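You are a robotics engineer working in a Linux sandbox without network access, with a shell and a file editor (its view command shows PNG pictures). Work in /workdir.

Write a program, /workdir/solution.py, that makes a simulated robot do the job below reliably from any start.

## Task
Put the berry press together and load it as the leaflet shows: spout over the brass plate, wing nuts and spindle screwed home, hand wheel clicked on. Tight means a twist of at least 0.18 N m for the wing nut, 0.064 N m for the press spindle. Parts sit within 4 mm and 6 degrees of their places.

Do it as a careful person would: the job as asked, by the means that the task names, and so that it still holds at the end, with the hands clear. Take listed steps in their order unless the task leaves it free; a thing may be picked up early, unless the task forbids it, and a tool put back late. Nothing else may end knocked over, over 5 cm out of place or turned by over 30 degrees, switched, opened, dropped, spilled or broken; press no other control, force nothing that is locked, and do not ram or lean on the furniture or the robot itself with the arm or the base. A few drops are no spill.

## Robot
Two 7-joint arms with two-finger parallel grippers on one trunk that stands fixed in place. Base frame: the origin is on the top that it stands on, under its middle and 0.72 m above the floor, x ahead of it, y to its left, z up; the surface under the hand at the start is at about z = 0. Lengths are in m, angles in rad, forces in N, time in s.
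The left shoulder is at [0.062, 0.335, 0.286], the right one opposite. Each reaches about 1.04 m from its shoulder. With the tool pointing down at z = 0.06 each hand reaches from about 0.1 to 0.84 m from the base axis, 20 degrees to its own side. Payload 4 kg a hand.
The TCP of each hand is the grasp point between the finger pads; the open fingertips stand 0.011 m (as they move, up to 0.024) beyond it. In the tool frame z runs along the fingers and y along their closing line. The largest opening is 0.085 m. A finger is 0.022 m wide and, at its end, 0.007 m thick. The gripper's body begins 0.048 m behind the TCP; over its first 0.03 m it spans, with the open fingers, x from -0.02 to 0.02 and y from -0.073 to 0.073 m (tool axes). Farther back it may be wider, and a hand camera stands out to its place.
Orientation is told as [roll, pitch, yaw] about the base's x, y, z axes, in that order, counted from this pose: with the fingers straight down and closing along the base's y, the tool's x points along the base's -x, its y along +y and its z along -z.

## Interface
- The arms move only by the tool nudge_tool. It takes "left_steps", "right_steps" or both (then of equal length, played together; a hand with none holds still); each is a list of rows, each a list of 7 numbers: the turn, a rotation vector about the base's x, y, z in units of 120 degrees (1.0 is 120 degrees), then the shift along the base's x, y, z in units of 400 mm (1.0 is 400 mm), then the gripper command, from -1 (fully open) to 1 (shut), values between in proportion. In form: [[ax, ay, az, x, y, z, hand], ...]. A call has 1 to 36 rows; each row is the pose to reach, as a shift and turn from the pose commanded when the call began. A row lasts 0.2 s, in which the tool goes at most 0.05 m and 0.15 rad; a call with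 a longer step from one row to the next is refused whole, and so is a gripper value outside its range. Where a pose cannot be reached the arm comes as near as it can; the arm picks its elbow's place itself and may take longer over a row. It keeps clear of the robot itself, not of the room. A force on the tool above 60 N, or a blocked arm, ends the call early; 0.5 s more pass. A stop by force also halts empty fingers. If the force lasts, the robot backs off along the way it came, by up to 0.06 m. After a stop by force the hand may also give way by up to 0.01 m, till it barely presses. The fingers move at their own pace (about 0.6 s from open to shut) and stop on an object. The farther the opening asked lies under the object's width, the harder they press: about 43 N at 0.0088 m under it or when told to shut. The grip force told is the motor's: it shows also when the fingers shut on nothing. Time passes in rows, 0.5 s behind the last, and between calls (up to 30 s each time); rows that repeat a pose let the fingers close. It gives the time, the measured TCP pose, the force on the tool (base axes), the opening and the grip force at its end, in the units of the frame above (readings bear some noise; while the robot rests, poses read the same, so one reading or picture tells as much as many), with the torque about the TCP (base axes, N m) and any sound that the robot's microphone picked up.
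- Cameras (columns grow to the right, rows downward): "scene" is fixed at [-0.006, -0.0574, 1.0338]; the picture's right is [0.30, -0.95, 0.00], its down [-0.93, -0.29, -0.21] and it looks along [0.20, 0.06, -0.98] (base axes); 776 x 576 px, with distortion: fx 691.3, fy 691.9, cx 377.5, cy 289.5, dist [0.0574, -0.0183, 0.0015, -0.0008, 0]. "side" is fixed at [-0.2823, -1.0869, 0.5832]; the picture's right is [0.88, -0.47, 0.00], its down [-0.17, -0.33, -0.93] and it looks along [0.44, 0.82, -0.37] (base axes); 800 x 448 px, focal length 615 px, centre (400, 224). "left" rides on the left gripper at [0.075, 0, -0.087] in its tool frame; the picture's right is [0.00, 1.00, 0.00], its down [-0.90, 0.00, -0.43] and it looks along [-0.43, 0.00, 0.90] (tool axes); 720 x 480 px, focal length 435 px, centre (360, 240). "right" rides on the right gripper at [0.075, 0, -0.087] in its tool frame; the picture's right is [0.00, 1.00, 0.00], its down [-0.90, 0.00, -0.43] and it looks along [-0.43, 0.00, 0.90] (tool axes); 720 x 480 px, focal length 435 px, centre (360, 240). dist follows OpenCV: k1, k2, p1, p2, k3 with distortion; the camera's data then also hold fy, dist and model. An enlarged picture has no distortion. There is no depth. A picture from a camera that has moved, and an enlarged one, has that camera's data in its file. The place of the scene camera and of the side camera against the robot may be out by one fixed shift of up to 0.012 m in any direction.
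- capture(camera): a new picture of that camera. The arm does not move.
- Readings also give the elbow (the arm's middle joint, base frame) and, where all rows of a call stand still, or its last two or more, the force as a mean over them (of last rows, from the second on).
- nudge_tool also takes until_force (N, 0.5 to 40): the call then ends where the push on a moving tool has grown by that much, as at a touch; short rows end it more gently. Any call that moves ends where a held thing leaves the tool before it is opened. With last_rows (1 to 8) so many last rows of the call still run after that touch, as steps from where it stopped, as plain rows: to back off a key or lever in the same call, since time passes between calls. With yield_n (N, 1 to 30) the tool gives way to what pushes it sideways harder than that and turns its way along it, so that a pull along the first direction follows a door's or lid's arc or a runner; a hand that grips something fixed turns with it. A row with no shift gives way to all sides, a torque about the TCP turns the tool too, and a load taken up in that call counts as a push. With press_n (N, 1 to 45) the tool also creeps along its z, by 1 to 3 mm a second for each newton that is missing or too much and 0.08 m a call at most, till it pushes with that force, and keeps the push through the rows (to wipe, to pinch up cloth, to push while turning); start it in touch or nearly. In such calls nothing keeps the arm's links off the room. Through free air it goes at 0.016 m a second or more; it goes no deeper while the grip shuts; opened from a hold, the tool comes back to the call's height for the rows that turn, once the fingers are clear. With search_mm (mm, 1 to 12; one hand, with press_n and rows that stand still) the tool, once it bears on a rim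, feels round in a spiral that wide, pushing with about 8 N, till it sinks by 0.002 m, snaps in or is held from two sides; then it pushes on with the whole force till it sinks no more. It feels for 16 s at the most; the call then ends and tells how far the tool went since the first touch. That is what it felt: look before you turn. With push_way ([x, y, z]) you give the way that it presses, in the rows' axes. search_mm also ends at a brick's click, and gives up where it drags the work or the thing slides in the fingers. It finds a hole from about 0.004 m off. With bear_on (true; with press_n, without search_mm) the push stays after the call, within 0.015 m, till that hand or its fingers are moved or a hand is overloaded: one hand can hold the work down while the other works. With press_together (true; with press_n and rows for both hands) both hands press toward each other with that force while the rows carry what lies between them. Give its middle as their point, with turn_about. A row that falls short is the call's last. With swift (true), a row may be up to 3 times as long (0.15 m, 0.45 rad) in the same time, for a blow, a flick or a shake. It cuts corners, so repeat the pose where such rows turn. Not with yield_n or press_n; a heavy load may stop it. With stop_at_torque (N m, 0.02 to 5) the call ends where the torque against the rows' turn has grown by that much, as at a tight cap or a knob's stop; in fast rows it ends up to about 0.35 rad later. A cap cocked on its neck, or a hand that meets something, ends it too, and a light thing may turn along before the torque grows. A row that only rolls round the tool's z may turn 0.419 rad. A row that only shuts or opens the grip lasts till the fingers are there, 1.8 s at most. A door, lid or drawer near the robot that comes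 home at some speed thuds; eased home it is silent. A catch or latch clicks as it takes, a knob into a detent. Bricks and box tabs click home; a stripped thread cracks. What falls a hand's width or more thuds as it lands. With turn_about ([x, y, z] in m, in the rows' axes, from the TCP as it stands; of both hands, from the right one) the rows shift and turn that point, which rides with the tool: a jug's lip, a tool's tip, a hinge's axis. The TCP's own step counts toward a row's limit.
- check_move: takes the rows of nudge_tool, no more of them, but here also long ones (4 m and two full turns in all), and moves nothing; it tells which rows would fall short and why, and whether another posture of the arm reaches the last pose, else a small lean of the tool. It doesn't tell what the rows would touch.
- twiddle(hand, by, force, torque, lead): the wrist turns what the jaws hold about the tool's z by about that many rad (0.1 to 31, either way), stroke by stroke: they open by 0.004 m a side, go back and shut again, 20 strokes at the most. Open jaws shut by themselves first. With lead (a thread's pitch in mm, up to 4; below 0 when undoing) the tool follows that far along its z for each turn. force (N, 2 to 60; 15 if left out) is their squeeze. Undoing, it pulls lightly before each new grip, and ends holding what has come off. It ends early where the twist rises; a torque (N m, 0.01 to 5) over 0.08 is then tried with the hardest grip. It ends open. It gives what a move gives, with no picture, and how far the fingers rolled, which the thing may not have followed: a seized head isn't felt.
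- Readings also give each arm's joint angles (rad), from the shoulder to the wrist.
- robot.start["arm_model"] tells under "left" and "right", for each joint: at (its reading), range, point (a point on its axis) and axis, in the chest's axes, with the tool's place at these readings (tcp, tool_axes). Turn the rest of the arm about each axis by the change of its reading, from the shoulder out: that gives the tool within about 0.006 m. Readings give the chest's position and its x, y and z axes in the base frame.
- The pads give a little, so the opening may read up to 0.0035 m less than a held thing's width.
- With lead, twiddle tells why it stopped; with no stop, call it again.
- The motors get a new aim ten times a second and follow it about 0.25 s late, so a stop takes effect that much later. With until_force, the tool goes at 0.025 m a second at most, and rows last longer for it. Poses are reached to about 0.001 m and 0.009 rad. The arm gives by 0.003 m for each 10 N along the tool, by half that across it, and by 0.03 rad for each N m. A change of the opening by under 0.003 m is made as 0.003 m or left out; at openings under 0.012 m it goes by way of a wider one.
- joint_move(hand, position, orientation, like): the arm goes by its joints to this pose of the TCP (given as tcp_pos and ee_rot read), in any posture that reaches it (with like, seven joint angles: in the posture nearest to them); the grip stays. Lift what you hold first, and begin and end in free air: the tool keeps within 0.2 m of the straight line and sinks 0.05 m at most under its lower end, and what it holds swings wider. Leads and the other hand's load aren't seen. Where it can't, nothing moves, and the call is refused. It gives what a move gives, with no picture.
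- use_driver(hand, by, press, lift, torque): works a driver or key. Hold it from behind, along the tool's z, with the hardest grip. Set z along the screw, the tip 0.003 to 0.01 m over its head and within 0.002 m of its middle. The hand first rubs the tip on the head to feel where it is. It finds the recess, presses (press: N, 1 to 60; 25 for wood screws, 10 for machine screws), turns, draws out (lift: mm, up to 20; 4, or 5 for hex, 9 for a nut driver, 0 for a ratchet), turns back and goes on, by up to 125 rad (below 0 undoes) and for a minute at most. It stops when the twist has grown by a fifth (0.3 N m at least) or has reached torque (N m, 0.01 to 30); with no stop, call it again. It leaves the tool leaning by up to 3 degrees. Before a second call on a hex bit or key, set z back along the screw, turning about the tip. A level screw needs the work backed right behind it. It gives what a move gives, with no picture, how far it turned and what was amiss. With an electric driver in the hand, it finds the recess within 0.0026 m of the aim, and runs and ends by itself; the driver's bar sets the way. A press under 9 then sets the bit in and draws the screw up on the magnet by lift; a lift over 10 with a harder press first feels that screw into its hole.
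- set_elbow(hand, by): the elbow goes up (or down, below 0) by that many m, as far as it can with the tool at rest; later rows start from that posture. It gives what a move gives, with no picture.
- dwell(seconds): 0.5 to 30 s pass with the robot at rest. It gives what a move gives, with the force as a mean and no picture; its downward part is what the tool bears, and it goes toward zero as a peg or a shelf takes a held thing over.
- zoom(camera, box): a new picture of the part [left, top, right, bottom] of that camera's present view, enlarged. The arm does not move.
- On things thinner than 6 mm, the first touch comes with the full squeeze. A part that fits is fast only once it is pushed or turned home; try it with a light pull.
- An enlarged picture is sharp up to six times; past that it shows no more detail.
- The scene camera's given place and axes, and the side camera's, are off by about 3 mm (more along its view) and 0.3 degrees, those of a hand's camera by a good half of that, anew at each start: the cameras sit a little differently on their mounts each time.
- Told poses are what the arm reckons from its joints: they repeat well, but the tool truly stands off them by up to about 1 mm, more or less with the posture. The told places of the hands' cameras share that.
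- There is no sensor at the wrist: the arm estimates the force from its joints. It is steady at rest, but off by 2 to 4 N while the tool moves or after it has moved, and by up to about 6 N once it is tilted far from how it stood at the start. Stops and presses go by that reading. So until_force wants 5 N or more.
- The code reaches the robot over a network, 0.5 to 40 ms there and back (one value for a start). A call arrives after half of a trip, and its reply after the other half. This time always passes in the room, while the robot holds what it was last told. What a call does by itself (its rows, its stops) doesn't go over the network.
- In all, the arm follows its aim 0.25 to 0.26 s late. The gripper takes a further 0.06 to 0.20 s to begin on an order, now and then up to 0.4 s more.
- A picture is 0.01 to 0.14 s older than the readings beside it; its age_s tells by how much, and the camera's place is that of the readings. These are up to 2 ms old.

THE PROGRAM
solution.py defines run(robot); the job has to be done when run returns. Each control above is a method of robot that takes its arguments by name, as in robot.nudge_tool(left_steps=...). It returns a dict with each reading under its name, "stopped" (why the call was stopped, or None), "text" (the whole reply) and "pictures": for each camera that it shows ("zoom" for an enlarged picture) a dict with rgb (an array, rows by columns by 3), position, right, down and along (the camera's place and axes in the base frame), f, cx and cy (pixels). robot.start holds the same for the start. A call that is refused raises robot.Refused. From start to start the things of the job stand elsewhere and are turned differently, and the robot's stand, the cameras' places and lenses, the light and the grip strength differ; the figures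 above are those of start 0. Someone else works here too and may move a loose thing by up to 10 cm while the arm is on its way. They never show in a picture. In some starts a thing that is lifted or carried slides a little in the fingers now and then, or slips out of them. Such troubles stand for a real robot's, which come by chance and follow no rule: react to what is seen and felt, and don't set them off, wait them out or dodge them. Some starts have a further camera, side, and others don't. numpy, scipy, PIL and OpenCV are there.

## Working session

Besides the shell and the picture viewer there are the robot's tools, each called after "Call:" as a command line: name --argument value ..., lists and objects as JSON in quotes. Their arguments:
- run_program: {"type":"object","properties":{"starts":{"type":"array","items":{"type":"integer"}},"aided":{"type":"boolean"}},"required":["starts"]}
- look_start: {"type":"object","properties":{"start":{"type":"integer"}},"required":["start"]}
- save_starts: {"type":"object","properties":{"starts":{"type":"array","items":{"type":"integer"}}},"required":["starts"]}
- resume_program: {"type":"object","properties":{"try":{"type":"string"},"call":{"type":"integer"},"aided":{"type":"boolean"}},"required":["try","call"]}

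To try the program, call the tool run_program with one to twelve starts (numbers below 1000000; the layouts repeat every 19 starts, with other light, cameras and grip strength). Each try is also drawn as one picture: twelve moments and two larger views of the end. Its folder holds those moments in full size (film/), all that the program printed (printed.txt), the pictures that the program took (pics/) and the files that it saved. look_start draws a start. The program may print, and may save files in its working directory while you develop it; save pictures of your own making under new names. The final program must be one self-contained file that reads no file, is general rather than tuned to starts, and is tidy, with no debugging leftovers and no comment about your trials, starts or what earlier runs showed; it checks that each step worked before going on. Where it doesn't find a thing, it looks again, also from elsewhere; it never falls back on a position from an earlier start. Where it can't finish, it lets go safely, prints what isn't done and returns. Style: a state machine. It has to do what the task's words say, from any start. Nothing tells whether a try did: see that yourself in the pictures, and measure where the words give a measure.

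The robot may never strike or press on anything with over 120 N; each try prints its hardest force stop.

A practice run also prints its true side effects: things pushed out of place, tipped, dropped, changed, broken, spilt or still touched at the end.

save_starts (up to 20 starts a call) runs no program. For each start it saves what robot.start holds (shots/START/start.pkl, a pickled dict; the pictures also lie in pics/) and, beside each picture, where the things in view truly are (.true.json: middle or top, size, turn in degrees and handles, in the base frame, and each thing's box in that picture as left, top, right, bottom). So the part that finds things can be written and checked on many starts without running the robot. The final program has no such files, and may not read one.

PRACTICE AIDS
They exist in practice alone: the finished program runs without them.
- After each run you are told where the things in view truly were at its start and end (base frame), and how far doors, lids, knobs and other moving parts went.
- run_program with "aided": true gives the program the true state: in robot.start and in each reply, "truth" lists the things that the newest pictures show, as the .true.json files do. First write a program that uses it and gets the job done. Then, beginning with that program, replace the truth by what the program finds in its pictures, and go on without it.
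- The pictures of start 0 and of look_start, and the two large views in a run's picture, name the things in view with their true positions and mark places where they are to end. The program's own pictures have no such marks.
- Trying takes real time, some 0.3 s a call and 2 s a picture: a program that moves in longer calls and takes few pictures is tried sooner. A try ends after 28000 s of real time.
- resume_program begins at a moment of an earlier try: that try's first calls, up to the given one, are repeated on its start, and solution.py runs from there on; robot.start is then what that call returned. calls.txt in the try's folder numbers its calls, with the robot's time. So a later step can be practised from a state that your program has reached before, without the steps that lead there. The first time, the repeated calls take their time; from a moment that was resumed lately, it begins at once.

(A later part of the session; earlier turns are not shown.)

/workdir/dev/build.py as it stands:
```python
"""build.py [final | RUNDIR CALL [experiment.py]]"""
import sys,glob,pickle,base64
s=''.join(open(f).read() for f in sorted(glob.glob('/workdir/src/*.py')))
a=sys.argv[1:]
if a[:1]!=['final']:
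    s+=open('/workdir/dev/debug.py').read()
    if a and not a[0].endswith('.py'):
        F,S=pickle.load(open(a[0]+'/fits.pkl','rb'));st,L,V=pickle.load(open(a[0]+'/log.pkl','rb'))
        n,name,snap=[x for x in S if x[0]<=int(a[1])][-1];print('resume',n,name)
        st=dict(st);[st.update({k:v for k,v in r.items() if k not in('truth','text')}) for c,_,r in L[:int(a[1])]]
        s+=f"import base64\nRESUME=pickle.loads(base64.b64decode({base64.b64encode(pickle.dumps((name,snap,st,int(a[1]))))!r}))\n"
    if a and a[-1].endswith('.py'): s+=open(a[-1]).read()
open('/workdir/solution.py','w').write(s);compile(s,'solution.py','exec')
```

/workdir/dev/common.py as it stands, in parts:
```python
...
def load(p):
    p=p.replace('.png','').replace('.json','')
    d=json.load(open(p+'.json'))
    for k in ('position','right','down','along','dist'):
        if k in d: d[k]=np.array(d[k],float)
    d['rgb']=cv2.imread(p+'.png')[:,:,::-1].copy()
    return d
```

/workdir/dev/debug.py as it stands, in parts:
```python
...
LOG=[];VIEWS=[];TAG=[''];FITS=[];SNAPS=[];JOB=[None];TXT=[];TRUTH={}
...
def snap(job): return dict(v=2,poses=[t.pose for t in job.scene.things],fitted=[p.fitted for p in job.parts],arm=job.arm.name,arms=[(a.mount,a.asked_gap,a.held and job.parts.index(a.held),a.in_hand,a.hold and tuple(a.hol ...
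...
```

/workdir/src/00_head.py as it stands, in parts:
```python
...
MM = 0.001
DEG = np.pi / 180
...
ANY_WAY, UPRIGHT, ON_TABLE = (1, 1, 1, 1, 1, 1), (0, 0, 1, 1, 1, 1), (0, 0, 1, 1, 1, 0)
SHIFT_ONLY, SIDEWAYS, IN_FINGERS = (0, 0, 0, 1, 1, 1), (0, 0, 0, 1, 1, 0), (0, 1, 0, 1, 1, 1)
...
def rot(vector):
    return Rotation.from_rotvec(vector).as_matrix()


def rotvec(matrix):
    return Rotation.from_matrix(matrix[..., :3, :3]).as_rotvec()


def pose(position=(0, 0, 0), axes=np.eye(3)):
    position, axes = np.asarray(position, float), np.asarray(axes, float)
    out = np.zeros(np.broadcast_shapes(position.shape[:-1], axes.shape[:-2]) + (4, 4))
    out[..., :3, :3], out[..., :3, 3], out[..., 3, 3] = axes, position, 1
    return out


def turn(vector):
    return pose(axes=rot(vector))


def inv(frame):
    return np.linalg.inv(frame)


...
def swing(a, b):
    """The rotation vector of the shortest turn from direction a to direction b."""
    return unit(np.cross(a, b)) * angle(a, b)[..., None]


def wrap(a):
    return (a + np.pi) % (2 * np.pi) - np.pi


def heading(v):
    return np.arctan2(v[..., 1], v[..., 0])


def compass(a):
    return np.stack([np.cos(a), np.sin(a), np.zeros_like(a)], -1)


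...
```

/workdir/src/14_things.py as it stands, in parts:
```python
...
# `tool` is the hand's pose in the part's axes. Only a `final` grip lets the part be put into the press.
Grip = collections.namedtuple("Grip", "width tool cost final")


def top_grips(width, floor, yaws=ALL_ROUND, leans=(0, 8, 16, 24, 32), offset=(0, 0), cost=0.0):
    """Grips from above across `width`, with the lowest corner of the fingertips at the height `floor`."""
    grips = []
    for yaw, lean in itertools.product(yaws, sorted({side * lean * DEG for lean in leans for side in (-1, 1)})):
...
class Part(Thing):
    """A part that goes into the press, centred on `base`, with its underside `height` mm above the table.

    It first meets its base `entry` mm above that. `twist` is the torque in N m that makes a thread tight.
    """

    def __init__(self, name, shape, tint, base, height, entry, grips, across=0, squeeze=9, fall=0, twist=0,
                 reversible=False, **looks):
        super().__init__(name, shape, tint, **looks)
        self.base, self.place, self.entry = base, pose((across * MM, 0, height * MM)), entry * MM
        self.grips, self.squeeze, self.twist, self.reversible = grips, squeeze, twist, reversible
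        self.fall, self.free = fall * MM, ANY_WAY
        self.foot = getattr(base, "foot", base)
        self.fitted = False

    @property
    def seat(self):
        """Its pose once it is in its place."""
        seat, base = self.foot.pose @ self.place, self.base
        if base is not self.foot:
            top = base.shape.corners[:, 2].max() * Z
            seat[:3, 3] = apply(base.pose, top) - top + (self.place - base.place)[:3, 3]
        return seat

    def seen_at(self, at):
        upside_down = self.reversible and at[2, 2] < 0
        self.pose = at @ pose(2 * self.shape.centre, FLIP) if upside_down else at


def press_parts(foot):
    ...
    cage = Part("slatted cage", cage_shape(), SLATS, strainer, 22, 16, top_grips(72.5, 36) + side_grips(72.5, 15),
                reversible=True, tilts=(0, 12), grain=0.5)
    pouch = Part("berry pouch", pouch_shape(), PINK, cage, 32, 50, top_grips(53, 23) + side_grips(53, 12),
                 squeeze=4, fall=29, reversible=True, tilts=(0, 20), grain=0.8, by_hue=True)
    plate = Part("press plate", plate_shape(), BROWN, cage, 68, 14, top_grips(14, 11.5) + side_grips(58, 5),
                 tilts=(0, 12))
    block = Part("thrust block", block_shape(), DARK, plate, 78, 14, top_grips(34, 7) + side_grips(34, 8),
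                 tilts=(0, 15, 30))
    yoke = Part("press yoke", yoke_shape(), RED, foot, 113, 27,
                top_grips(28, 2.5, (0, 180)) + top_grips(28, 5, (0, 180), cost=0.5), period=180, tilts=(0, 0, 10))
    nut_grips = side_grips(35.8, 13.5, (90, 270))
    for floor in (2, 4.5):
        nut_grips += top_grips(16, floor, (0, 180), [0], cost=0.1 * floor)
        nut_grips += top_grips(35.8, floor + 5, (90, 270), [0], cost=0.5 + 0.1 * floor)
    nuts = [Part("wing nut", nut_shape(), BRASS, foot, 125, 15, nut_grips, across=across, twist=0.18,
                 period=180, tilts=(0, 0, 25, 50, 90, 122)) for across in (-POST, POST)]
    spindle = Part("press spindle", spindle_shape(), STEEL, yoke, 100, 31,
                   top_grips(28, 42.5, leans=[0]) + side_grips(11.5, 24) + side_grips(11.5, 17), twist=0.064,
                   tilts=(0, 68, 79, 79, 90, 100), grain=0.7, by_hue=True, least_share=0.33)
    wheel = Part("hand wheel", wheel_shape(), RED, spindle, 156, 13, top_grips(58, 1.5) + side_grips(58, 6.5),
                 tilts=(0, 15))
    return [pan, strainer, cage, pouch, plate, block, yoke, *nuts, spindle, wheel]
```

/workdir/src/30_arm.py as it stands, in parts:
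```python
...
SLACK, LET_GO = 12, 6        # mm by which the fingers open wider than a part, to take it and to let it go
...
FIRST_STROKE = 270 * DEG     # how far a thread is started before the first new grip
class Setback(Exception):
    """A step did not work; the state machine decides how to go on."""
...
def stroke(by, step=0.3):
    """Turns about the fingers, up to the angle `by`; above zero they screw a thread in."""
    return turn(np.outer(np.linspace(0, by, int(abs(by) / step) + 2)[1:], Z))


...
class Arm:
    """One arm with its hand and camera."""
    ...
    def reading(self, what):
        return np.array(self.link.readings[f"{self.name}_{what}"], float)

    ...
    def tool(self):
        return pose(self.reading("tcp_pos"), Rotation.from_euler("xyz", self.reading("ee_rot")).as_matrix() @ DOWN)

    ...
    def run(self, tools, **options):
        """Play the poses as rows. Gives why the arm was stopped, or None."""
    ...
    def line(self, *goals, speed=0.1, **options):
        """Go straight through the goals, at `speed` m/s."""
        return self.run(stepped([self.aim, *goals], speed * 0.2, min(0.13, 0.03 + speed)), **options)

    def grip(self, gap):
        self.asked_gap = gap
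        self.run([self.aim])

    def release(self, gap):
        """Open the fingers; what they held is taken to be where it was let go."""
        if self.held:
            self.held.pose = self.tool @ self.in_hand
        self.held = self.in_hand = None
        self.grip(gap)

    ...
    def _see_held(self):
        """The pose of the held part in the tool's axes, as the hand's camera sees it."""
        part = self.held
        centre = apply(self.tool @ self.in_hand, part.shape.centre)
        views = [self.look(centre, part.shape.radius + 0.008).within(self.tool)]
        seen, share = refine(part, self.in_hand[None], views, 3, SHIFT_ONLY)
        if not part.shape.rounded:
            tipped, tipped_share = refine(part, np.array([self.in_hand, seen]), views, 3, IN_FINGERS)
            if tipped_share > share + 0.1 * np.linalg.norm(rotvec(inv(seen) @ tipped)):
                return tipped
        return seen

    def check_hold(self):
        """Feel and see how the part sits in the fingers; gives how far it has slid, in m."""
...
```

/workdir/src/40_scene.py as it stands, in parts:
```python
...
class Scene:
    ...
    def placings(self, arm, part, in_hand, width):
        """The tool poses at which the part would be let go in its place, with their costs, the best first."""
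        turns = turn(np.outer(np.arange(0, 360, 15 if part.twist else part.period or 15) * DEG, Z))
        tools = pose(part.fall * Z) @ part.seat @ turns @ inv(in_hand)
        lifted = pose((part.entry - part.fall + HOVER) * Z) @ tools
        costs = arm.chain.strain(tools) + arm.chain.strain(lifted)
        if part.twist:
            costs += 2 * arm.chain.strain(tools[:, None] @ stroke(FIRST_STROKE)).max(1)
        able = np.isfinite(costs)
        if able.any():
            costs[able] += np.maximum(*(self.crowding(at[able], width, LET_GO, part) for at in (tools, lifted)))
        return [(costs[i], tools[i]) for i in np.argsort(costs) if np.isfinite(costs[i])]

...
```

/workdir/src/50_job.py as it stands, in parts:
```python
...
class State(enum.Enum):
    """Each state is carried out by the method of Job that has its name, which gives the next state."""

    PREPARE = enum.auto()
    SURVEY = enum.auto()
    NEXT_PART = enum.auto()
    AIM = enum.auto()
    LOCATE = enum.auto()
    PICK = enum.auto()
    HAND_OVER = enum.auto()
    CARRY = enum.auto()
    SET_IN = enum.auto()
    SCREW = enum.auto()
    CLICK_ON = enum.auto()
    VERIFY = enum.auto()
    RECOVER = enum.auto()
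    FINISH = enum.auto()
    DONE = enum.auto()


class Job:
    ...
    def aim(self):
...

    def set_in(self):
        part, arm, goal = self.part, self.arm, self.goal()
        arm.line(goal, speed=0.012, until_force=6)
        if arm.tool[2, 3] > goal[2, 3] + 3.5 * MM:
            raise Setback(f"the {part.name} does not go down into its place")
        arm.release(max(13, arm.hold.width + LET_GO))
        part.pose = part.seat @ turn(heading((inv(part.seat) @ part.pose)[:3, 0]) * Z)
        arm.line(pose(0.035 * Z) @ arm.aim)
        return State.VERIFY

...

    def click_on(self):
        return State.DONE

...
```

Call:
resume_program --try "015_start8" --call 444 --aided true

```text
start 8: the program ran to its end; ended at 654 s after 68 calls; force stops 0; side effects: press nut0 is still touched; picture: runs/016_start8/film.png
truly, at the start (base frame, m): press foot middle [0.252, 0.048, 0.07], turned 42.0 degrees; juice pan middle [0.422, 0.278, 0.022], turned -11.0 degrees; strainer plate middle [0.209, 0.266, 0.017], turned -120.0 degrees; slatted cage middle [0.245, 0.462, 0.04], turned -139.0 degrees; berry pouch middle [0.28, -0.181, 0.028], turned -85.0 degrees; press plate middle [0.183, -0.2, 0.012], turned 102.0 degrees; thrust block middle [0.258, -0.353, 0.011], turned -23.0 degrees; press yoke middle [0.316, -0.272, 0.019], turned 156.0 degrees; wing nut middle [0.474, -0.11, 0.02], turned -76.0 degrees; wing nut middle [0.373, -0.119, 0.02], turned 102.0 degrees; press spindle middle [0.498, -0.174, 0.019], turned -27.0 degrees; hand wheel middle [0.361, 0.457, 0.019], turned -95.0 degrees; berry press leaflet middle [0.624, 0.119, 0.133], turned -90.0 degrees; right berry press parts board middle [0.357, -0.195, 0.019], turned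 -90.0 degrees; left berry press parts board middle [0.339, 0.361, 0.005], turned -93.0 degrees
truly, at the end (base frame, m): press foot middle [0.27, -0.001, 0.07], turned -4.0 degrees; juice pan middle [0.271, -0.007, 0.026], turned -3.0 degrees; strainer plate middle [0.271, 0.006, 0.025], turned -172.0 degrees; slatted cage middle [0.271, 0.006, 0.052], turned 38.0 degrees; press plate middle [0.271, 0.006, 0.08], turned 52.0 degrees; thrust block middle [0.271, 0.006, 0.089], turned 8.0 degrees; press yoke middle [0.27, 0.006, 0.121], turned 175.0 degrees; wing nut middle [0.202, 0.011, 0.133], turned 69.0 degrees; wing nut middle [0.373, -0.119, 0.02], turned 102.0 degrees; press spindle middle [0.497, -0.177, 0.019], turned -63.0 degrees; hand wheel middle [0.361, 0.457, 0.019], turned -95.0 degrees; right berry press parts board middle [0.357, -0.195, 0.019], turned -90.0 degrees; left berry press parts board middle [0.339, 0.361, 0.005], turned -93.0 degrees; berry press leaflet middle [0.624, 0.119, 0.133], turned -90.0 degrees
0 -0.09 -0.08 -0.08 d 0.000 gap 14.8 [(42.0, 0.07), (-139.0, 0.121), (-70.0, 0.134)] []
1 -0.08 -0.07 -0.05 d -0.020 gap 14.8 [(42.0, 0.07), (-139.0, 0.121), (-81.0, 0.134)] []
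2 -0.05 -0.17 -0.03 d -0.140 gap 14.8 [(42.0, 0.07), (-139.0, 0.121), (-93.0, 0.134)] []
3 -0.02 0.02 0.02 d 0.000 gap 14.8 [(42.0, 0.07), (-139.0, 0.121), (-104.0, 0.134)] []
4 0.01 -0.07 -0.09 d 0.020 gap 14.8 [(42.0, 0.07), (-139.0, 0.121), (-115.0, 0.134)] []
5 -0.16 0.07 0.04 d 0.030 gap 14.8 [(42.0, 0.07), (-139.0, 0.121), (-127.0, 0.134)] []
6 0.03 -0.11 -0.13 d 0.020 gap 14.8 [(42.0, 0.07), (-139.0, 0.121), (-138.0, 0.134)] []
7 -0.13 -0.02 -0.03 d 0.010 gap 14.8 [(42.0, 0.07), (-139.0, 0.121), (-149.0, 0.134)] []
8 -0.02 0.04 -0.03 d 0.070 gap 14.8 [(42.0, 0.07), (-139.0, 0.121), (-160.0, 0.134)] []
9 0.11 0.36 -0.07 d 0.430 gap 14.8 [(42.0, 0.07), (-139.0, 0.121), (-169.0, 0.133)] []
10 -0.05 0.51 0.02 d 0.490 gap 15.1 [(42.0, 0.07), (-139.0, 0.121), (-179.0, 0.133)] []
11 0.32 0.61 -0.02 d 0.630 gap 16.0 [(42.0, 0.07), (-139.0, 0.121), (171.0, 0.133)] []
12 0.46 1.06 0.02 d 1.040 gap 16.0 [(42.0, 0.07), (-139.0, 0.121), (161.0, 0.133)] []
13 0.55 1.26 -0.05 d 1.310 gap 16.8 [(42.0, 0.07), (-139.0, 0.121), (151.0, 0.133)] []
14 0.51 1.41 0.01 d 1.400 gap 17.9 [(42.0, 0.07), (-139.0, 0.121), (143.0, 0.133)] []
15 0.87 1.52 0.36 d 1.160 gap 19.6 [(42.0, 0.07), (-139.0, 0.121), (134.0, 0.133)] []
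16 0.97 1.51 0.46 d 1.050 gap 21.6 [(40.0, 0.07), (-141.0, 0.121), (126.0, 0.133)] []
17 0.92 1.14 0.73 d 0.410 gap 22.4 [(33.0, 0.07), (-148.0, 0.121), (115.0, 0.133)] []
18 1.04 0.99 1.05 d -0.060 gap 20.4 [(20.0, 0.07), (-160.0, 0.121), (100.0, 0.133)] []
19 1.03 1.04 0.01 d 1.030 gap 18.8 [(8.0, 0.07), (-173.0, 0.121), (86.0, 0.133)] []
20 0.81 1.16 0.32 d 0.840 gap 20.4 [(5.0, 0.07), (-175.0, 0.121), (81.0, 0.133)] []
21 0.82 1.04 -0.04 d 1.080 gap 20.7 [(-4.0, 0.07), (175.0, 0.121), (69.0, 0.133)] []
fitted 7/11 real 146 cpu 1
```

```bash
cd /workdir && python - <<'EOF'
import pickle,collections
st,L,V=pickle.load(open('runs/016_start8/log.pkl','rb'))
keys=collections.Counter(k for c,a,r in L for k in r)
print(keys)
for i,(c,a,r) in enumerate(L):
    for l in r.get('text','').split('\n'):
        if l and not l.startswith(('left_','right_','left joints','right joints','chest','time','every row')): print(i,l[:200])
EOF
cat runs/016_start8/printed.txt | tail -5 | cut -c1-300; sed -n '/def run(self, tools/,/def release/p' src/30_arm.py; sed -n '/def take/,/def feels/p' src/30_arm.py
```

```text
Counter({'stopped': 68, 'text': 68, 'time': 68, 'left_tcp_pos': 68, 'left_ee_rot': 68, 'left_force': 68, 'left_torque': 68, 'left_finger_gap': 68, 'left_gripper_force': 68, 'left_joint angles': 68, 'left_elbow': 68, 'right_tcp_pos': 68, 'right_ee_rot': 68, 'right_force': 68, 'right_torque': 68, 'right_finger_gap': 68, 'right_gripper_force': 68, 'right_joint angles': 68, 'right_elbow': 68, "right joints allow a turn about the tool's z of": 68, 'chest position': 68, 'chest axes': 68, 'truth': 68, 'left_mean force': 44, 'right_mean force': 44, 'right hand out of reach, approached as far as the arm can': 2})
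505 right hand out of reach, approached as far as the arm can: row 1 (row 1: the arm can't take that pose from this posture; short by 0.0 m and 0.052 rad)
511 right hand out of reach, approached as far as the arm can: row 1 (row 1: the arm can't take that pose from this posture; short by 0.0 m and 0.07 rad)
18 1.04 0.99 1.05 d -0.060 gap 20.4 [(20.0, 0.07), (-160.0, 0.121), (100.0, 0.133)] []
19 1.03 1.04 0.01 d 1.030 gap 18.8 [(8.0, 0.07), (-173.0, 0.121), (86.0, 0.133)] []
20 0.81 1.16 0.32 d 0.840 gap 20.4 [(5.0, 0.07), (-175.0, 0.121), (81.0, 0.133)] []
21 0.82 1.04 -0.04 d 1.080 gap 20.7 [(-4.0, 0.07), (175.0, 0.121), (69.0, 0.133)] []
fitted 7/11 real 146 cpu 1
    def run(self, tools, **options):
        """Play the poses as rows. Gives why the arm was stopped, or None."""
        for chunk in np.array_split(np.asarray(tools), (len(tools) + 35) // 36):
            while len(chunk):
                far = np.flatnonzero(np.linalg.norm(rotvec(inv(self.aim) @ chunk), axis=1) > 2.9)
                now, chunk = np.split(chunk, [far[0] if len(far) else len(chunk)])
                stopped = self.link.call("nudge_tool", **self._rows(now), **options)["stopped"]
                astray = stopped or "press_n" in options or np.abs(self.tool - now[-1])[:3, 3].max() > 4 * MM
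                self.aim = self.tool if astray else now[-1]
                if stopped:
                    return stopped
        return None

    def line(self, *goals, speed=0.1, **options):
        """Go straight through the goals, at `speed` m/s."""
        return self.run(stepped([self.aim, *goals], speed * 0.2, min(0.13, 0.03 + speed)), **options)

    def grip(self, gap):
        self.asked_gap = gap
        self.run([self.aim])

    def release(self, gap):
    def take(self, part, grip):
        """From just before the part: look once more, close in and grasp."""
        view = self.look(part.centre, part.shape.radius + 0.01).behind(self.scene.solids([part]))
        camera = view.camera
        seen, share = refine(part, (inv(camera) @ part.pose)[None], [view.within(camera)], 2, SIDEWAYS)
        if share < 0.6 * part.least_share or np.linalg.norm((camera @ seen - part.pose)[:3, 3]) > 2.5 * MM:
            raise Setback(f"the {part.name} is no longer where it was seen")
        part.pose = (camera @ seen + part.pose) / 2
        goal = part.pose @ grip.tool
        if self.line(goal @ pose(apply(inv(goal), self.aim[:3, 3]) * Z), goal, speed=0.02, until_force=8):
            self.line(self.aim @ pose(-0.03 * Z))
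            raise Setback(f"the fingers met something on the way to the {part.name}")
        self.grip(max(0, grip.width - part.squeeze))
        if not self.feels(grip):
            self.grip(min(WIDE_OPEN, grip.width + 12))
            self.line(self.aim @ pose(-0.03 * Z))
            raise Setback(f"the fingers did not close on the {part.name}")
        self.held, self.hold, self.in_hand = part, grip, inv(grip.tool)
        seen, centre = self._see_held(), apply(inv(self.tool), part.centre)
        sight = unit(centre - self.mount[:3, 3])
        self.depth_error = sight * np.clip((apply(seen, part.shape.centre) - centre) @ sight, -3 * MM, 3 * MM)

    def feels(self, grip):
```

```bash
cd /workdir
python - <<'EOF'
p='src/14_things.py';s=open(p).read()
s=s.replace('''Grip = collections.namedtuple("Grip", "width tool cost final")
''','''Grip = collections.namedtuple("Grip", "width tool cost final")

# A thread takes `length` mm above its seat and is tight from a twist of `tight` N m on.
# The fingers clear the part's head all round at an opening of `span` mm.
Thread = collections.namedtuple("Thread", "pitch length tight span")
''')
s=s.replace(" `twist` is the torque in N m that makes a thread tight."," The fingers let go of it `fall` mm above that.")
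s=s.replace("fall=0, twist=0,","fall=0, thread=None,").replace("self.twist, self.reversible = grips, squeeze, twist, reversible","self.thread, self.reversible = grips, squeeze, thread, reversible")
s=s.replace("foot, 113, 27,","foot, 112, 28,").replace("foot, 125, 15, nut_grips, across=across, twist=0.18,","foot, 124, 16, nut_grips, across=across,\n                 thread=Thread(1.25, 7.3, 0.18, 46),").replace("twist=0.064,","\n                   thread=Thread(2.5, 26, 0.064, 36),")
open(p,'w').write(s)
p='src/40_scene.py';s=open(p).read();s=s.replace("part.twist","part.thread");open(p,'w').write(s)
p='src/30_arm.py';s=open(p).read()
s=s.replace("views, 3, IN_FINGERS)","views, 3, free)").replace('''        if not part.shape.rounded:
''','''        if not part.shape.rounded:
            free = np.maximum(IN_FINGERS, UPRIGHT) if part.period else IN_FINGERS
''')
open(p,'w').write(s)
p='src/50_job.py';s=open(p).read();s=s.replace("part.twist","part.thread")
s=s.replace("    SCREW = enum.auto()\n","    START_THREAD = enum.auto()\n    SCREW = enum.auto()\n").replace("return State.SCREW if part.thread","return State.START_THREAD if part.thread")
a=s.index('    def set_in(self)');b=s.index('    def click_on(')
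s=s[:a]+'''    def lower(self, rest):
        """Lower the held part till it bears, at most `rest` above its place; where it catches, try just beside."""
        part, arm = self.part, self.arm
        lift = pose((part.entry - part.fall + 0.003) * Z)
        for aside in [np.zeros(3), *(1.3 * MM * compass(np.array([0, 3, 1, 4, 2, 5]) * 60 * DEG))]:
            goal = pose(aside) @ self.goal()
            arm.line(lift @ goal, goal, speed=0.012, until_force=6)
            if arm.tool[2, 3] < goal[2, 3] + rest + 3.5 * MM:
                return
            arm.line(lift @ goal, speed=0.05)
            arm.check_hold()
        raise Setback(f"the {part.name} does not go down into its place")

    def set_in(self):
        part, arm = self.part, self.arm
        self.lower(0)
        arm.release(max(13, arm.hold.width + LET_GO))
        part.pose = part.seat @ turn(heading((inv(part.seat) @ part.pose)[:3, 0]) * Z)
        arm.line(pose(0.035 * Z) @ arm.aim)
        return State.VERIFY

    def start_thread(self):
        part, arm = self.part, self.arm
        self.lower(part.thread.length * MM)
        arm.run(arm.aim @ arm.in_hand @ stroke(-FIRST_STROKE, 0.14) @ inv(arm.in_hand), press_n=3)
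        arm.release(part.thread.span)
        return State.SCREW

    def screw(self):
        """Turn the part stroke by stroke. Its twist is what the wrist's torque drops by as the fingers open."""
        part, arm, thread = self.part, self.arm, self.part.thread
        lowest = (part.seat @ arm.hold.tool)[2, 3]
        end = pose(part.seat[:3, 3] * (X + Y), rot(swing(arm.aim[:3, 2], -Z)) @ arm.aim[:3, :3])
        height, roll = arm.aim[2, 3], 0.0
        wings = heading((inv(end) @ part.pose)[:3, 0])

        def rolled(to, step, pitch=0):
            rolls = np.linspace(roll, to, int(abs(to - roll) / step) + 2)
            heights = np.maximum(height - (rolls - roll) * pitch * MM / (2 * np.pi), lowest)
            return pose(np.outer(heights, Z)) @ end @ turn(np.outer(rolls, Z))

        for _ in range(int(3 * thread.length / thread.pitch) + 6):
            back = (wings + FIRST_STROKE) % np.pi - FIRST_STROKE if part.period else -FIRST_STROKE
            arm.run(rolled(back, 0.4))
            roll = back
            arm.grip(0)
            way = rolled(0, 0.4 if height > lowest + 1.5 * thread.pitch * MM else 0.2, thread.pitch)
            arm.run(way[1:], stop_at_torque=0.5)
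            roll = wrap(rotvec(inv(end) @ arm.tool)[2] + FIRST_STROKE / 2) - FIRST_STROKE / 2
            height, wings = np.interp(roll, (back, 0), way[[0, -1], 2, 3]), roll
            torque = arm.reading("torque")[2]
            arm.grip(thread.span)
            if torque - arm.reading("torque")[2] > thread.tight + 0.17:
                part.pose = part.seat @ turn(heading((inv(part.seat) @ arm.tool)[:3, 0]) * Z)
                arm.line(pose(0.04 * Z) @ arm.aim)
                return State.VERIFY
        raise Setback(f"the {part.name} does not get tight")

'''+s[b:]
open(p,'w').write(s)
EOF
cat > dev/x.py <<'EOF'
def EXPERIMENT(job):
    f=Job.start_thread
    Job.start_thread=lambda s: f(s) if s.part.name=='wing nut' else (SNAPS.append((len(LOG),'start_thread',snap(s))),State.DONE)[1]
    job.run(State.CARRY)
EOF
python dev/build.py runs/012_start8 345 dev/x.py
```

```text
resume 345 screw
```

Call:
resume_program --try "012_start8" --call 345 --aided true

```text
start 8: the program ran to its end; ended at 855 s after 297 calls; force stops 0; side effects: press spindle is still touched; picture: runs/017_start8/film.png
truly, at the start (base frame, m): press foot middle [0.252, 0.048, 0.07], turned 42.0 degrees; juice pan middle [0.422, 0.278, 0.022], turned -11.0 degrees; strainer plate middle [0.209, 0.266, 0.017], turned -120.0 degrees; slatted cage middle [0.245, 0.462, 0.04], turned -139.0 degrees; berry pouch middle [0.28, -0.181, 0.028], turned -85.0 degrees; press plate middle [0.183, -0.2, 0.012], turned 102.0 degrees; thrust block middle [0.258, -0.353, 0.011], turned -23.0 degrees; press yoke middle [0.316, -0.272, 0.019], turned 156.0 degrees; wing nut middle [0.474, -0.11, 0.02], turned -76.0 degrees; wing nut middle [0.373, -0.119, 0.02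], turned 102.0 degrees; press spindle middle [0.498, -0.174, 0.019], turned -27.0 degrees; hand wheel middle [0.361, 0.457, 0.019], turned -95.0 degrees; berry press leaflet middle [0.624, 0.119, 0.133], turned -90.0 degrees; right berry press parts board middle [0.357, -0.195, 0.019], turned -90.0 degrees; left berry press parts board middle [0.339, 0.361, 0.005], turned -93.0 degrees
truly, at the end (base frame, m): press foot middle [0.252, 0.048, 0.07], turned 42.0 degrees; juice pan middle [0.256, 0.043, 0.026], turned 42.0 degrees; strainer plate middle [0.247, 0.052, 0.025], turned -127.0 degrees; slatted cage middle [0.247, 0.052, 0.052], turned 83.0 degrees; press plate middle [0.247, 0.052, 0.08], turned 97.0 degrees; thrust block middle [0.247, 0.052, 0.089], turned 53.0 degrees; press yoke middle [0.247, 0.053, 0.121], turned -139.0 degrees; wing nut middle [0.196, 0.007, 0.133], turned 139.0 degrees; wing nut middle [0.299, 0.099, 0.133], turned -147.0 degrees; press spindle middle [0.247, 0.05, 0.172], turned 16.0 degrees; hand wheel middle [0.361, 0.457, 0.019], turned -95.0 degrees; right berry press parts board middle [0.357, -0.195, 0.019], turned -90.0 degrees; left berry press parts board middle [0.339, 0.361, 0.005], turned -93.0 degrees; berry press leaflet middle [0.624, 0.119, 0.133], turned -90.0 degrees
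fitted 9/11 real 654 cpu 15
```

```bash
cd /workdir && python - <<'EOF'
L=open('runs/017_start8/log.txt').read().split('\n')
for i,l in enumerate(L):
    stop='torque grew' in l; after=i and 'torque grew' in L[i-1]
    if l.startswith('[') or stop or after or ('fit' in l and 'press foot' not in l) or 'until_force' in l or 'press_n' in l or 'short' in l:
        print(l.replace('the torque grew by the amount asked; the commanded pose is now the measured one','TQ').replace('nudge_tool ','')[:190])
EOF
```

```text
[345 t417 cpu0] CARRY WING NUT right
   fit0 _see_held wing nut s 0.76 d [ 0.5  0.  -0.7] r [-0. -0.  0.] at [194.1   5.2 150.1] tilt 0.3 yaw -153.2 err [ 0.2  0.3 -0.5] ttilt 2
   fit1 _see_held wing nut s 0.78 d [ 0.5  0.  -0.7] r [ 0.4  0.1 -0.1] at [194.1   5.2 150.1] tilt 0.8 yaw -153.1 err [ 0.1  0.3 -0.4] ttilt 2
[349 t425 cpu1] START_THREAD WING NUT right
    # 350 right {'until_force': 6} ['stopped in row 10 (right hand): FORCE'] z 160.4 F [-0.8  0.4  0.2] M [-0.07 -0.4   0.04] gap 16.0 grip 28.1 q7 1.649
    # 351 right {'press_n': 3} [] z 159.6 F [0.9 2.6 1.6] M [-0.14 -0.35  0.02] gap 16.0 grip 28.6 q7 -0.62
    # 352 right {'press_n': 3} [] z 159.2 F [0.5 2.8 2.1] M [-0.23 -0.3  -0.02] gap 16.0 grip 28.6 q7 -2.318
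[353 t437 cpu1] SCREW WING NUT right
    # 417 right {'stop_at_torque': 0.5} ['stopped in row 14 (right hand): TQ'] z 151.4 F [ 0.5  0.4 -1.6] M [-0.12 -0.06 -0.27] gap 14.8 grip 37.3 q7 -2.595
    # 418 right {} [] z 151.4 F [-0.5 -0.7 -1.2] M [-0.03 -0.15 -0.11] gap 45.9 grip 0.0 q7 -2.587
    # 422 right {'stop_at_torque': 0.5} ['stopped in row 2 (right hand): TQ'] z 152.6 F [ 0.4 -2.7 -0.1] M [ 0.24 -0.29 -0.1 ] gap 15.1 grip 37.3 q7 0.093
    # 423 right {} [] z 152.6 F [-0.5 -1.4 -0.4] M [ 0.13 -0.21  0.09] gap 45.9 grip 0.0 q7 0.099
    # 426 right {'stop_at_torque': 0.5} ['stopped in row 3 (right hand): TQ'] z 152.5 F [ 0.5 -0.3 -0.8] M [-0.14 -0.19 -0.18] gap 14.8 grip 37.8 q7 -0.009
    # 427 right {} [] z 152.4 F [-0.8  0.7 -1.1] M [-0.22 -0.24 -0.04] gap 45.9 grip 0.0 q7 -0.002
    # 430 right {'stop_at_torque': 0.5} ['stopped in row 2 (right hand): TQ'] z 152.5 F [-1.  -2.7 -0.7] M [ 0.28 -0.43 -0.03] gap 14.8 grip 38.0 q7 -0.08
    # 431 right {} [] z 152.4 F [-1.1 -1.6 -0.4] M [ 0.21 -0.4   0.15] gap 45.9 grip 0.0 q7 -0.073
    # 434 right {'stop_at_torque': 0.5} ['stopped in row 3 (right hand): TQ'] z 152.5 F [-0.4 -1.5 -0.6] M [ 0.07 -0.3  -0.09] gap 14.8 grip 38.2 q7 -0.183
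    # 435 right {} [] z 152.5 F [-0.4 -0.9 -1.2] M [ 0.08 -0.34  0.05] gap 45.9 grip 0.0 q7 -0.176
    # 438 right {'stop_at_torque': 0.5} ['stopped in row 2 (right hand): TQ'] z 152.6 F [-0.4 -0.8 -1.6] M [ 0.1  -0.11 -0.23] gap 14.8 grip 37.9 q7 -0.262
    # 439 right {} [] z 152.6 F [ 0.1 -0.2 -1.7] M [ 0.06 -0.06 -0.06] gap 45.9 grip 0.1 q7 -0.253
    # 442 right {'stop_at_torque': 0.5} ['stopped in row 2 (right hand): TQ'] z 152.6 F [ 0.6 -0.5 -0.8] M [-0.08 -0.24  0.13] gap 14.8 grip 38.1 q7 -0.333
    # 443 right {} [] z 152.6 F [ 0.2 -0.6 -0.8] M [-0.05 -0.13 -0.01] gap 45.9 grip 0.0 q7 -0.344
    # 446 right {'stop_at_torque': 0.5} ['stopped in row 2 (right hand): TQ'] z 152.5 F [ 0.1  0.7 -1.1] M [-0.43 -0.35  0.2 ] gap 14.8 grip 37.4 q7 -0.37
    # 447 right {} [] z 152.5 F [-1.2  0.4 -1.9] M [-0.29 -0.22 -0.13] gap 45.9 grip 0.1 q7 -0.387
    # 450 right {'stop_at_torque': 0.5} ['stopped in row 2 (right hand): TQ'] z 152.5 F [ 0.4 -0.6 -1.5] M [ 0.12 -0.29  0.55] gap 15.1 grip 37.9 q7 -0.396
    # 451 right {} [] z 152.4 F [-0.9 -0.9 -1.5] M [ 0.2  -0.26  0.  ] gap 45.9 grip 0.0 q7 -0.414
[452 t583 cpu1] VERIFY WING NUT right
   fit3 measure_press wing nut s 0.79 d [ 0.2  0.  -0.1] r [-0.5  0.5 26.7] at [195.4   6.1 123.7] tilt 0.7 yaw 139.1 err [-0.6 -0.8  0.2] ttilt 0
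[459 t587 cpu2] NEXT_PART WING NUT right
[459 t587 cpu2] AIM WING NUT right
[464 t593 cpu3] LOCATE WING NUT right
   fit5 locate wing nut s 0.79 d [ 0.9 -0.3  0.2] r [11.  -4.1 -0.1] at [ 373.  -119.4   10.1] tilt 0.7 yaw -78.2 err [ 0.1 -0.3 -0.4] ttilt 0
[469 t597 cpu4] PICK WING NUT right
   fit6 take wing nut s 0.82 d [ 0.1 -0.2  0. ] r [-0.  0.  0.] at [ 373.1 -119.5   10. ] tilt 0.7 yaw -78.2 err [ 0.2 -0.4 -0.5] ttilt 0
    # 473 right {'until_force': 8} [] z 40.3 F [-1.3 -0.5 -0.9] M [-0.03 -0.36  0.05] gap 47.9 grip 0.0 q7 -1.501
   fit7 _see_held wing nut s 0.78 d [-1.5 -0.1  1.9] r [0. 0. 0.] at [ 371.9 -118.9    8.2] tilt 0.7 yaw -78.2 err [-1.   0.1 -2.3] ttilt 0
   fit8 _see_held wing nut s 0.78 d [-1.6 -0.1  1.9] r [1.5 0.7 0.3] at [ 371.9 -118.7    8.2] tilt 1.2 yaw -78.4 err [-1.1  0.1 -2.3] ttilt 0
[476 t606 cpu4] CARRY WING NUT right
   fit9 _see_held wing nut s 0.80 d [-1.5 -0.1  1.9] r [0. 0. 0.] at [299.7  98.6 148.4] tilt 0.2 yaw 101.4 err [ 0.7 -0.4 -2.1] ttilt 1
   fit10 _see_held wing nut s 0.80 d [-1.5 -0.1  1.8] r [-0.6 -0.3 -0.9] at [299.7  98.7 148.4] tilt 0.5 yaw 102.3 err [ 0.7 -0.4 -2.1] ttilt 1
[481 t615 cpu5] START_THREAD WING NUT right
    # 482 right {'until_force': 6} ['stopped in row 10 (right hand): FORCE'] z 161.7 F [-1.  -0.8  0.4] M [ 0.16 -0.17  0.18] gap 36.1 grip 37.0 q7 1.349
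    # 483 right {'press_n': 3} [] z 161.0 F [-2.5  1.4  0.9] M [-0.24 -0.12  0.01] gap 36.1 grip 37.0 q7 -1.119
    # 484 right {'press_n': 3} [] z 160.6 F [-0.2  1.6  3. ] M [ 0.14 -0.36 -0.12] gap 36.1 grip 37.4 q7 -2.737
[485 t627 cpu5] SCREW WING NUT right
    # 549 right {'stop_at_torque': 0.5} ['stopped in row 5 (right hand): TQ'] z 152.1 F [-2.3 -0.9  0.3] M [-0.17 -0.28 -0.11] gap 14.8 grip 37.9 q7 -0.894
    # 550 right {} [] z 152.0 F [-1.6  0.2 -0.5] M [-0.21 -0.33  0.01] gap 45.9 grip 0.0 q7 -0.885
    # 553 right {'stop_at_torque': 0.5} ['stopped in row 2 (right hand): TQ'] z 154.3 F [-2.3  0.  -0.3] M [-0.03 -0.35 -0.27] gap 15.1 grip 38.4 q7 -0.986
    # 554 right {} [] z 154.2 F [-1.7 -1.3  0.1] M [ 0.06 -0.39 -0.09] gap 45.9 grip 0.0 q7 -0.979
    # 557 right {'stop_at_torque': 0.5} ['stopped in row 3 (right hand): TQ'] z 154.2 F [-2.3  1.3 -0.7] M [-0.15 -0.13 -0.15] gap 14.8 grip 37.8 q7 -1.101
    # 558 right {} [] z 154.1 F [-1.4  0.1 -1.1] M [-0.16 -0.14  0.06] gap 45.9 grip 0.0 q7 -1.094
    # 561 right {'stop_at_torque': 0.5} ['stopped in row 2 (right hand): TQ'] z 154.0 F [-2.4  0.2 -0.5] M [-0.08 -0.31 -0.18] gap 14.8 grip 38.0 q7 -1.201
    # 562 right {} [] z 153.9 F [-1.2 -0.6 -0.5] M [-0.01 -0.28 -0.06] gap 45.9 grip 0.1 q7 -1.192
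    # 565 right {'stop_at_torque': 0.5} ['stopped in row 2 (right hand): TQ'] z 153.9 F [-2.5  0.1 -1.5] M [-0.17 -0.32 -0.19] gap 14.8 grip 37.5 q7 -1.269
    # 566 right {} [] z 153.8 F [-1.   0.  -1.9] M [-0.23 -0.25  0.01] gap 45.9 grip 0.0 q7 -1.262
    # 569 right {'stop_at_torque': 0.5} ['stopped in row 2 (right hand): TQ'] z 153.8 F [-3.3  0.1 -2.2] M [-0.16 -0.33 -0.23] gap 14.8 grip 36.8 q7 -1.351
    # 570 right {} [] z 153.7 F [-1.4  0.1 -1.7] M [-0.13 -0.29  0.  ] gap 45.9 grip 0.1 q7 -1.342
    # 573 right {'stop_at_torque': 0.5} ['stopped in row 3 (right hand): TQ'] z 154.7 F [-1.3  0.5 -1.6] M [-0.07 -0.39 -0.24] gap 14.8 grip 37.9 q7 -1.457
    # 574 right {} [] z 154.6 F [-1.7 -1.1 -1.9] M [ 0.03 -0.44 -0.12] gap 45.9 grip 0.1 q7 -1.45
    # 577 right {'stop_at_torque': 0.5} ['stopped in row 2 (right hand): TQ'] z 154.5 F [ 0.2  0.7 -1.4] M [-0.14 -0.31  0.12] gap 14.8 grip 37.7 q7 -1.506
    # 578 right {} [] z 154.5 F [ 0.  -0.8 -2. ] M [-0.08 -0.25  0.08] gap 45.9 grip 0.0 q7 -1.515
    # 581 right {'stop_at_torque': 0.5} ['stopped in row 3 (right hand): TQ'] z 154.4 F [-0.3 -0.6 -1.7] M [-0.16 -0.25  0.13] gap 14.8 grip 37.5 q7 -1.597
    # 582 right {} [] z 154.5 F [-0.6 -1.  -2.4] M [-0.08 -0.28 -0.04] gap 45.9 grip 0.1 q7 -1.611
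    # 585 right {'stop_at_torque': 0.5} ['stopped in row 2 (right hand): TQ'] z 153.7 F [-0.1 -0.4 -1.2] M [ 0.03 -0.22  0.47] gap 15.1 grip 37.8 q7 -1.655
    # 586 right {} [] z 153.7 F [-1.  -1.5 -2.1] M [ 0.04 -0.3   0.05] gap 45.9 grip 0.1 q7 -1.672
[587 t777 cpu5] VERIFY WING NUT right
   fit12 measure_press wing nut s 0.81 d [ 0.3  0.5 -0.5] r [-0.3 -0.2 26.4] at [298.8  98.4 123.5] tilt 0.4 yaw 32.7 err [-0.2 -0.6  0. ] ttilt 0
[594 t781 cpu6] NEXT_PART PRESS SPINDLE right
[594 t781 cpu6] AIM PRESS SPINDLE right
   fit14 measure_press press yoke s 0.68 d [ 0.1 -0.4 -2.4] r [ 0.2 -0.2  0.1] at [246.3  52.8 112. ] tilt 0.2 yaw -138.8 err [-0.7 -0.2 -0.3] ttilt 0
[606 t804 cpu9] LOCATE PRESS SPINDLE right
   fit15 locate press spindle s 0.54 d [-1.  -3.7 -1.4] r [147.9 -51.7 -62.3] at [ 526.9 -186.5    6.7] tilt 68.4 yaw 78.9 err [-0.9 -0.5  0.4] ttilt 66
[611 t809 cpu10] PICK PRESS SPINDLE right
   fit16 take press spindle s 0.53 d [-0.1 -0.3  0. ] r [ 0.  0. -0.] at [ 527.1 -186.4    6.5] tilt 68.4 yaw 78.9 err [-0.6 -0.5  0.1] ttilt 66
    # 615 right {'until_force': 8} [] z 31.3 F [-1.5  0.  -0.1] M [-0.19 -0.4  -0.07] gap 23.2 grip 0.1 q7 -0.457
   fit17 _see_held press spindle s 0.44 d [ 5.7  0.4 -5.3] r [0. 0. 0.] at [ 533.8 -188.6    9.3] tilt 68.7 yaw 78.5 err [ 6.1 -2.5  2.9] ttilt 66
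   fit18 _see_held press spindle s 0.44 d [ 6.2  0.4 -6.3] r [ 0.   5.2 -0. ] at [ 535.6 -188.9   13.1] tilt 73.9 yaw 77.6 err [ 6.9 -2.6  3.7] ttilt 66
[618 t820 cpu12] HAND_OVER PRESS SPINDLE right
   fit19 _see_held press spindle s 0.42 d [-2.1 -1.   1.7] r [0. 0. 0.] at [ 440.9 -322.1   46.1] tilt 45.4 yaw 6.9 err [0.9 2.4 1.2] ttilt 43
   fit20 _see_held press spindle s 0.42 d [-3.3 -1.1  2.9] r [ 0.  -2.6 -0. ] at [ 440.9 -319.3   45. ] tilt 42.8 yaw 7.2 err [1.  4.1 1.3] ttilt 43
   fit21 hand_over press spindle s 0.55 d [-1.9 -7.1 -0.8] r [ 0.6 13.1 13.2] at [ 438.6 -323.2   43.7] tilt 42.3 yaw 21.4 err [-0.9  0.   0.1] ttilt 43
   fit22 take press spindle s 0.62 d [ 0.  -0.1  0. ] r [ 0. -0.  0.] at [ 438.7 -323.3   43.7] tilt 42.3 yaw 21.4 err [-0.8 -0.1  0.2] ttilt 43
    # 629 left {'until_force': 8} [] z 93.2 F [-0.9  1.6  2.1] M [ 0.17 -0.17  0.19] gap 40.9 grip 0.0 q7 0.204
   fit23 _see_held press spindle s 0.50 d [-0.2 -0.2  0.4] r [0. 0. 0.] at [ 439.  -322.9   43.6] tilt 42.3 yaw 21.4 err [-0.7  0.3  0.1] ttilt 43
   fit24 _see_held press spindle s 0.51 d [-0.9 -0.2  0.8] r [ 0.  -1.3 -0. ] at [ 438.  -322.4   42.6] tilt 41.4 yaw 21.2 err [-1.1  0.4 -0.6] ttilt 43
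   fit25 _see_held press spindle s 0.47 d [ 3.2  0.8 -3.7] r [0. 0. 0.] at [ 440.6 -322.5   48.2] tilt 42.2 yaw 21.5 err [0.9 0.6 4.8] ttilt 43
   fit26 _see_held press spindle s 0.49 d [0.  0.5 0.9] r [ 0.   3.7 -0. ] at [ 440.1 -324.9   44.3] tilt 44.9 yaw 22.2 err [-1.1 -0.6 -0.3] ttilt 43
[636 t846 cpu14] CARRY PRESS SPINDLE left
   fit27 _see_held press spindle s 0.41 d [ 1.4 -0.5 -1.5] r [-0.  0.  0.] at [246.   54.8 142.9] tilt 0.2 yaw 161.6 err [-0.1  1.6  1.3] ttilt 3
   fit28 _see_held press spindle s 0.45 d [ 2.5 -0.5 -3. ] r [-0.  -1.5 -0. ] at [246.   55.1 144.3] tilt 1.3 yaw 161.6 err [-0.   2.9  2.7] ttilt 3
   fit29 _see_held press spindle s 0.43 d [-0.  -0.2  0.1] r [-0.  0. -0.] at [246.1  52.8 140.7] tilt 0.1 yaw 161.6 err [-0.9  3.8  3.1] ttilt 1
   fit30 _see_held press spindle s 0.43 d [-0.  -0.2  0.1] r [-0.  -0.2 -0. ] at [246.1  52.7 140.7] tilt 0.2 yaw 161.6 err [-0.9  3.7  3.2] ttilt 1
fitted 9/11 real 654 cpu 15
```

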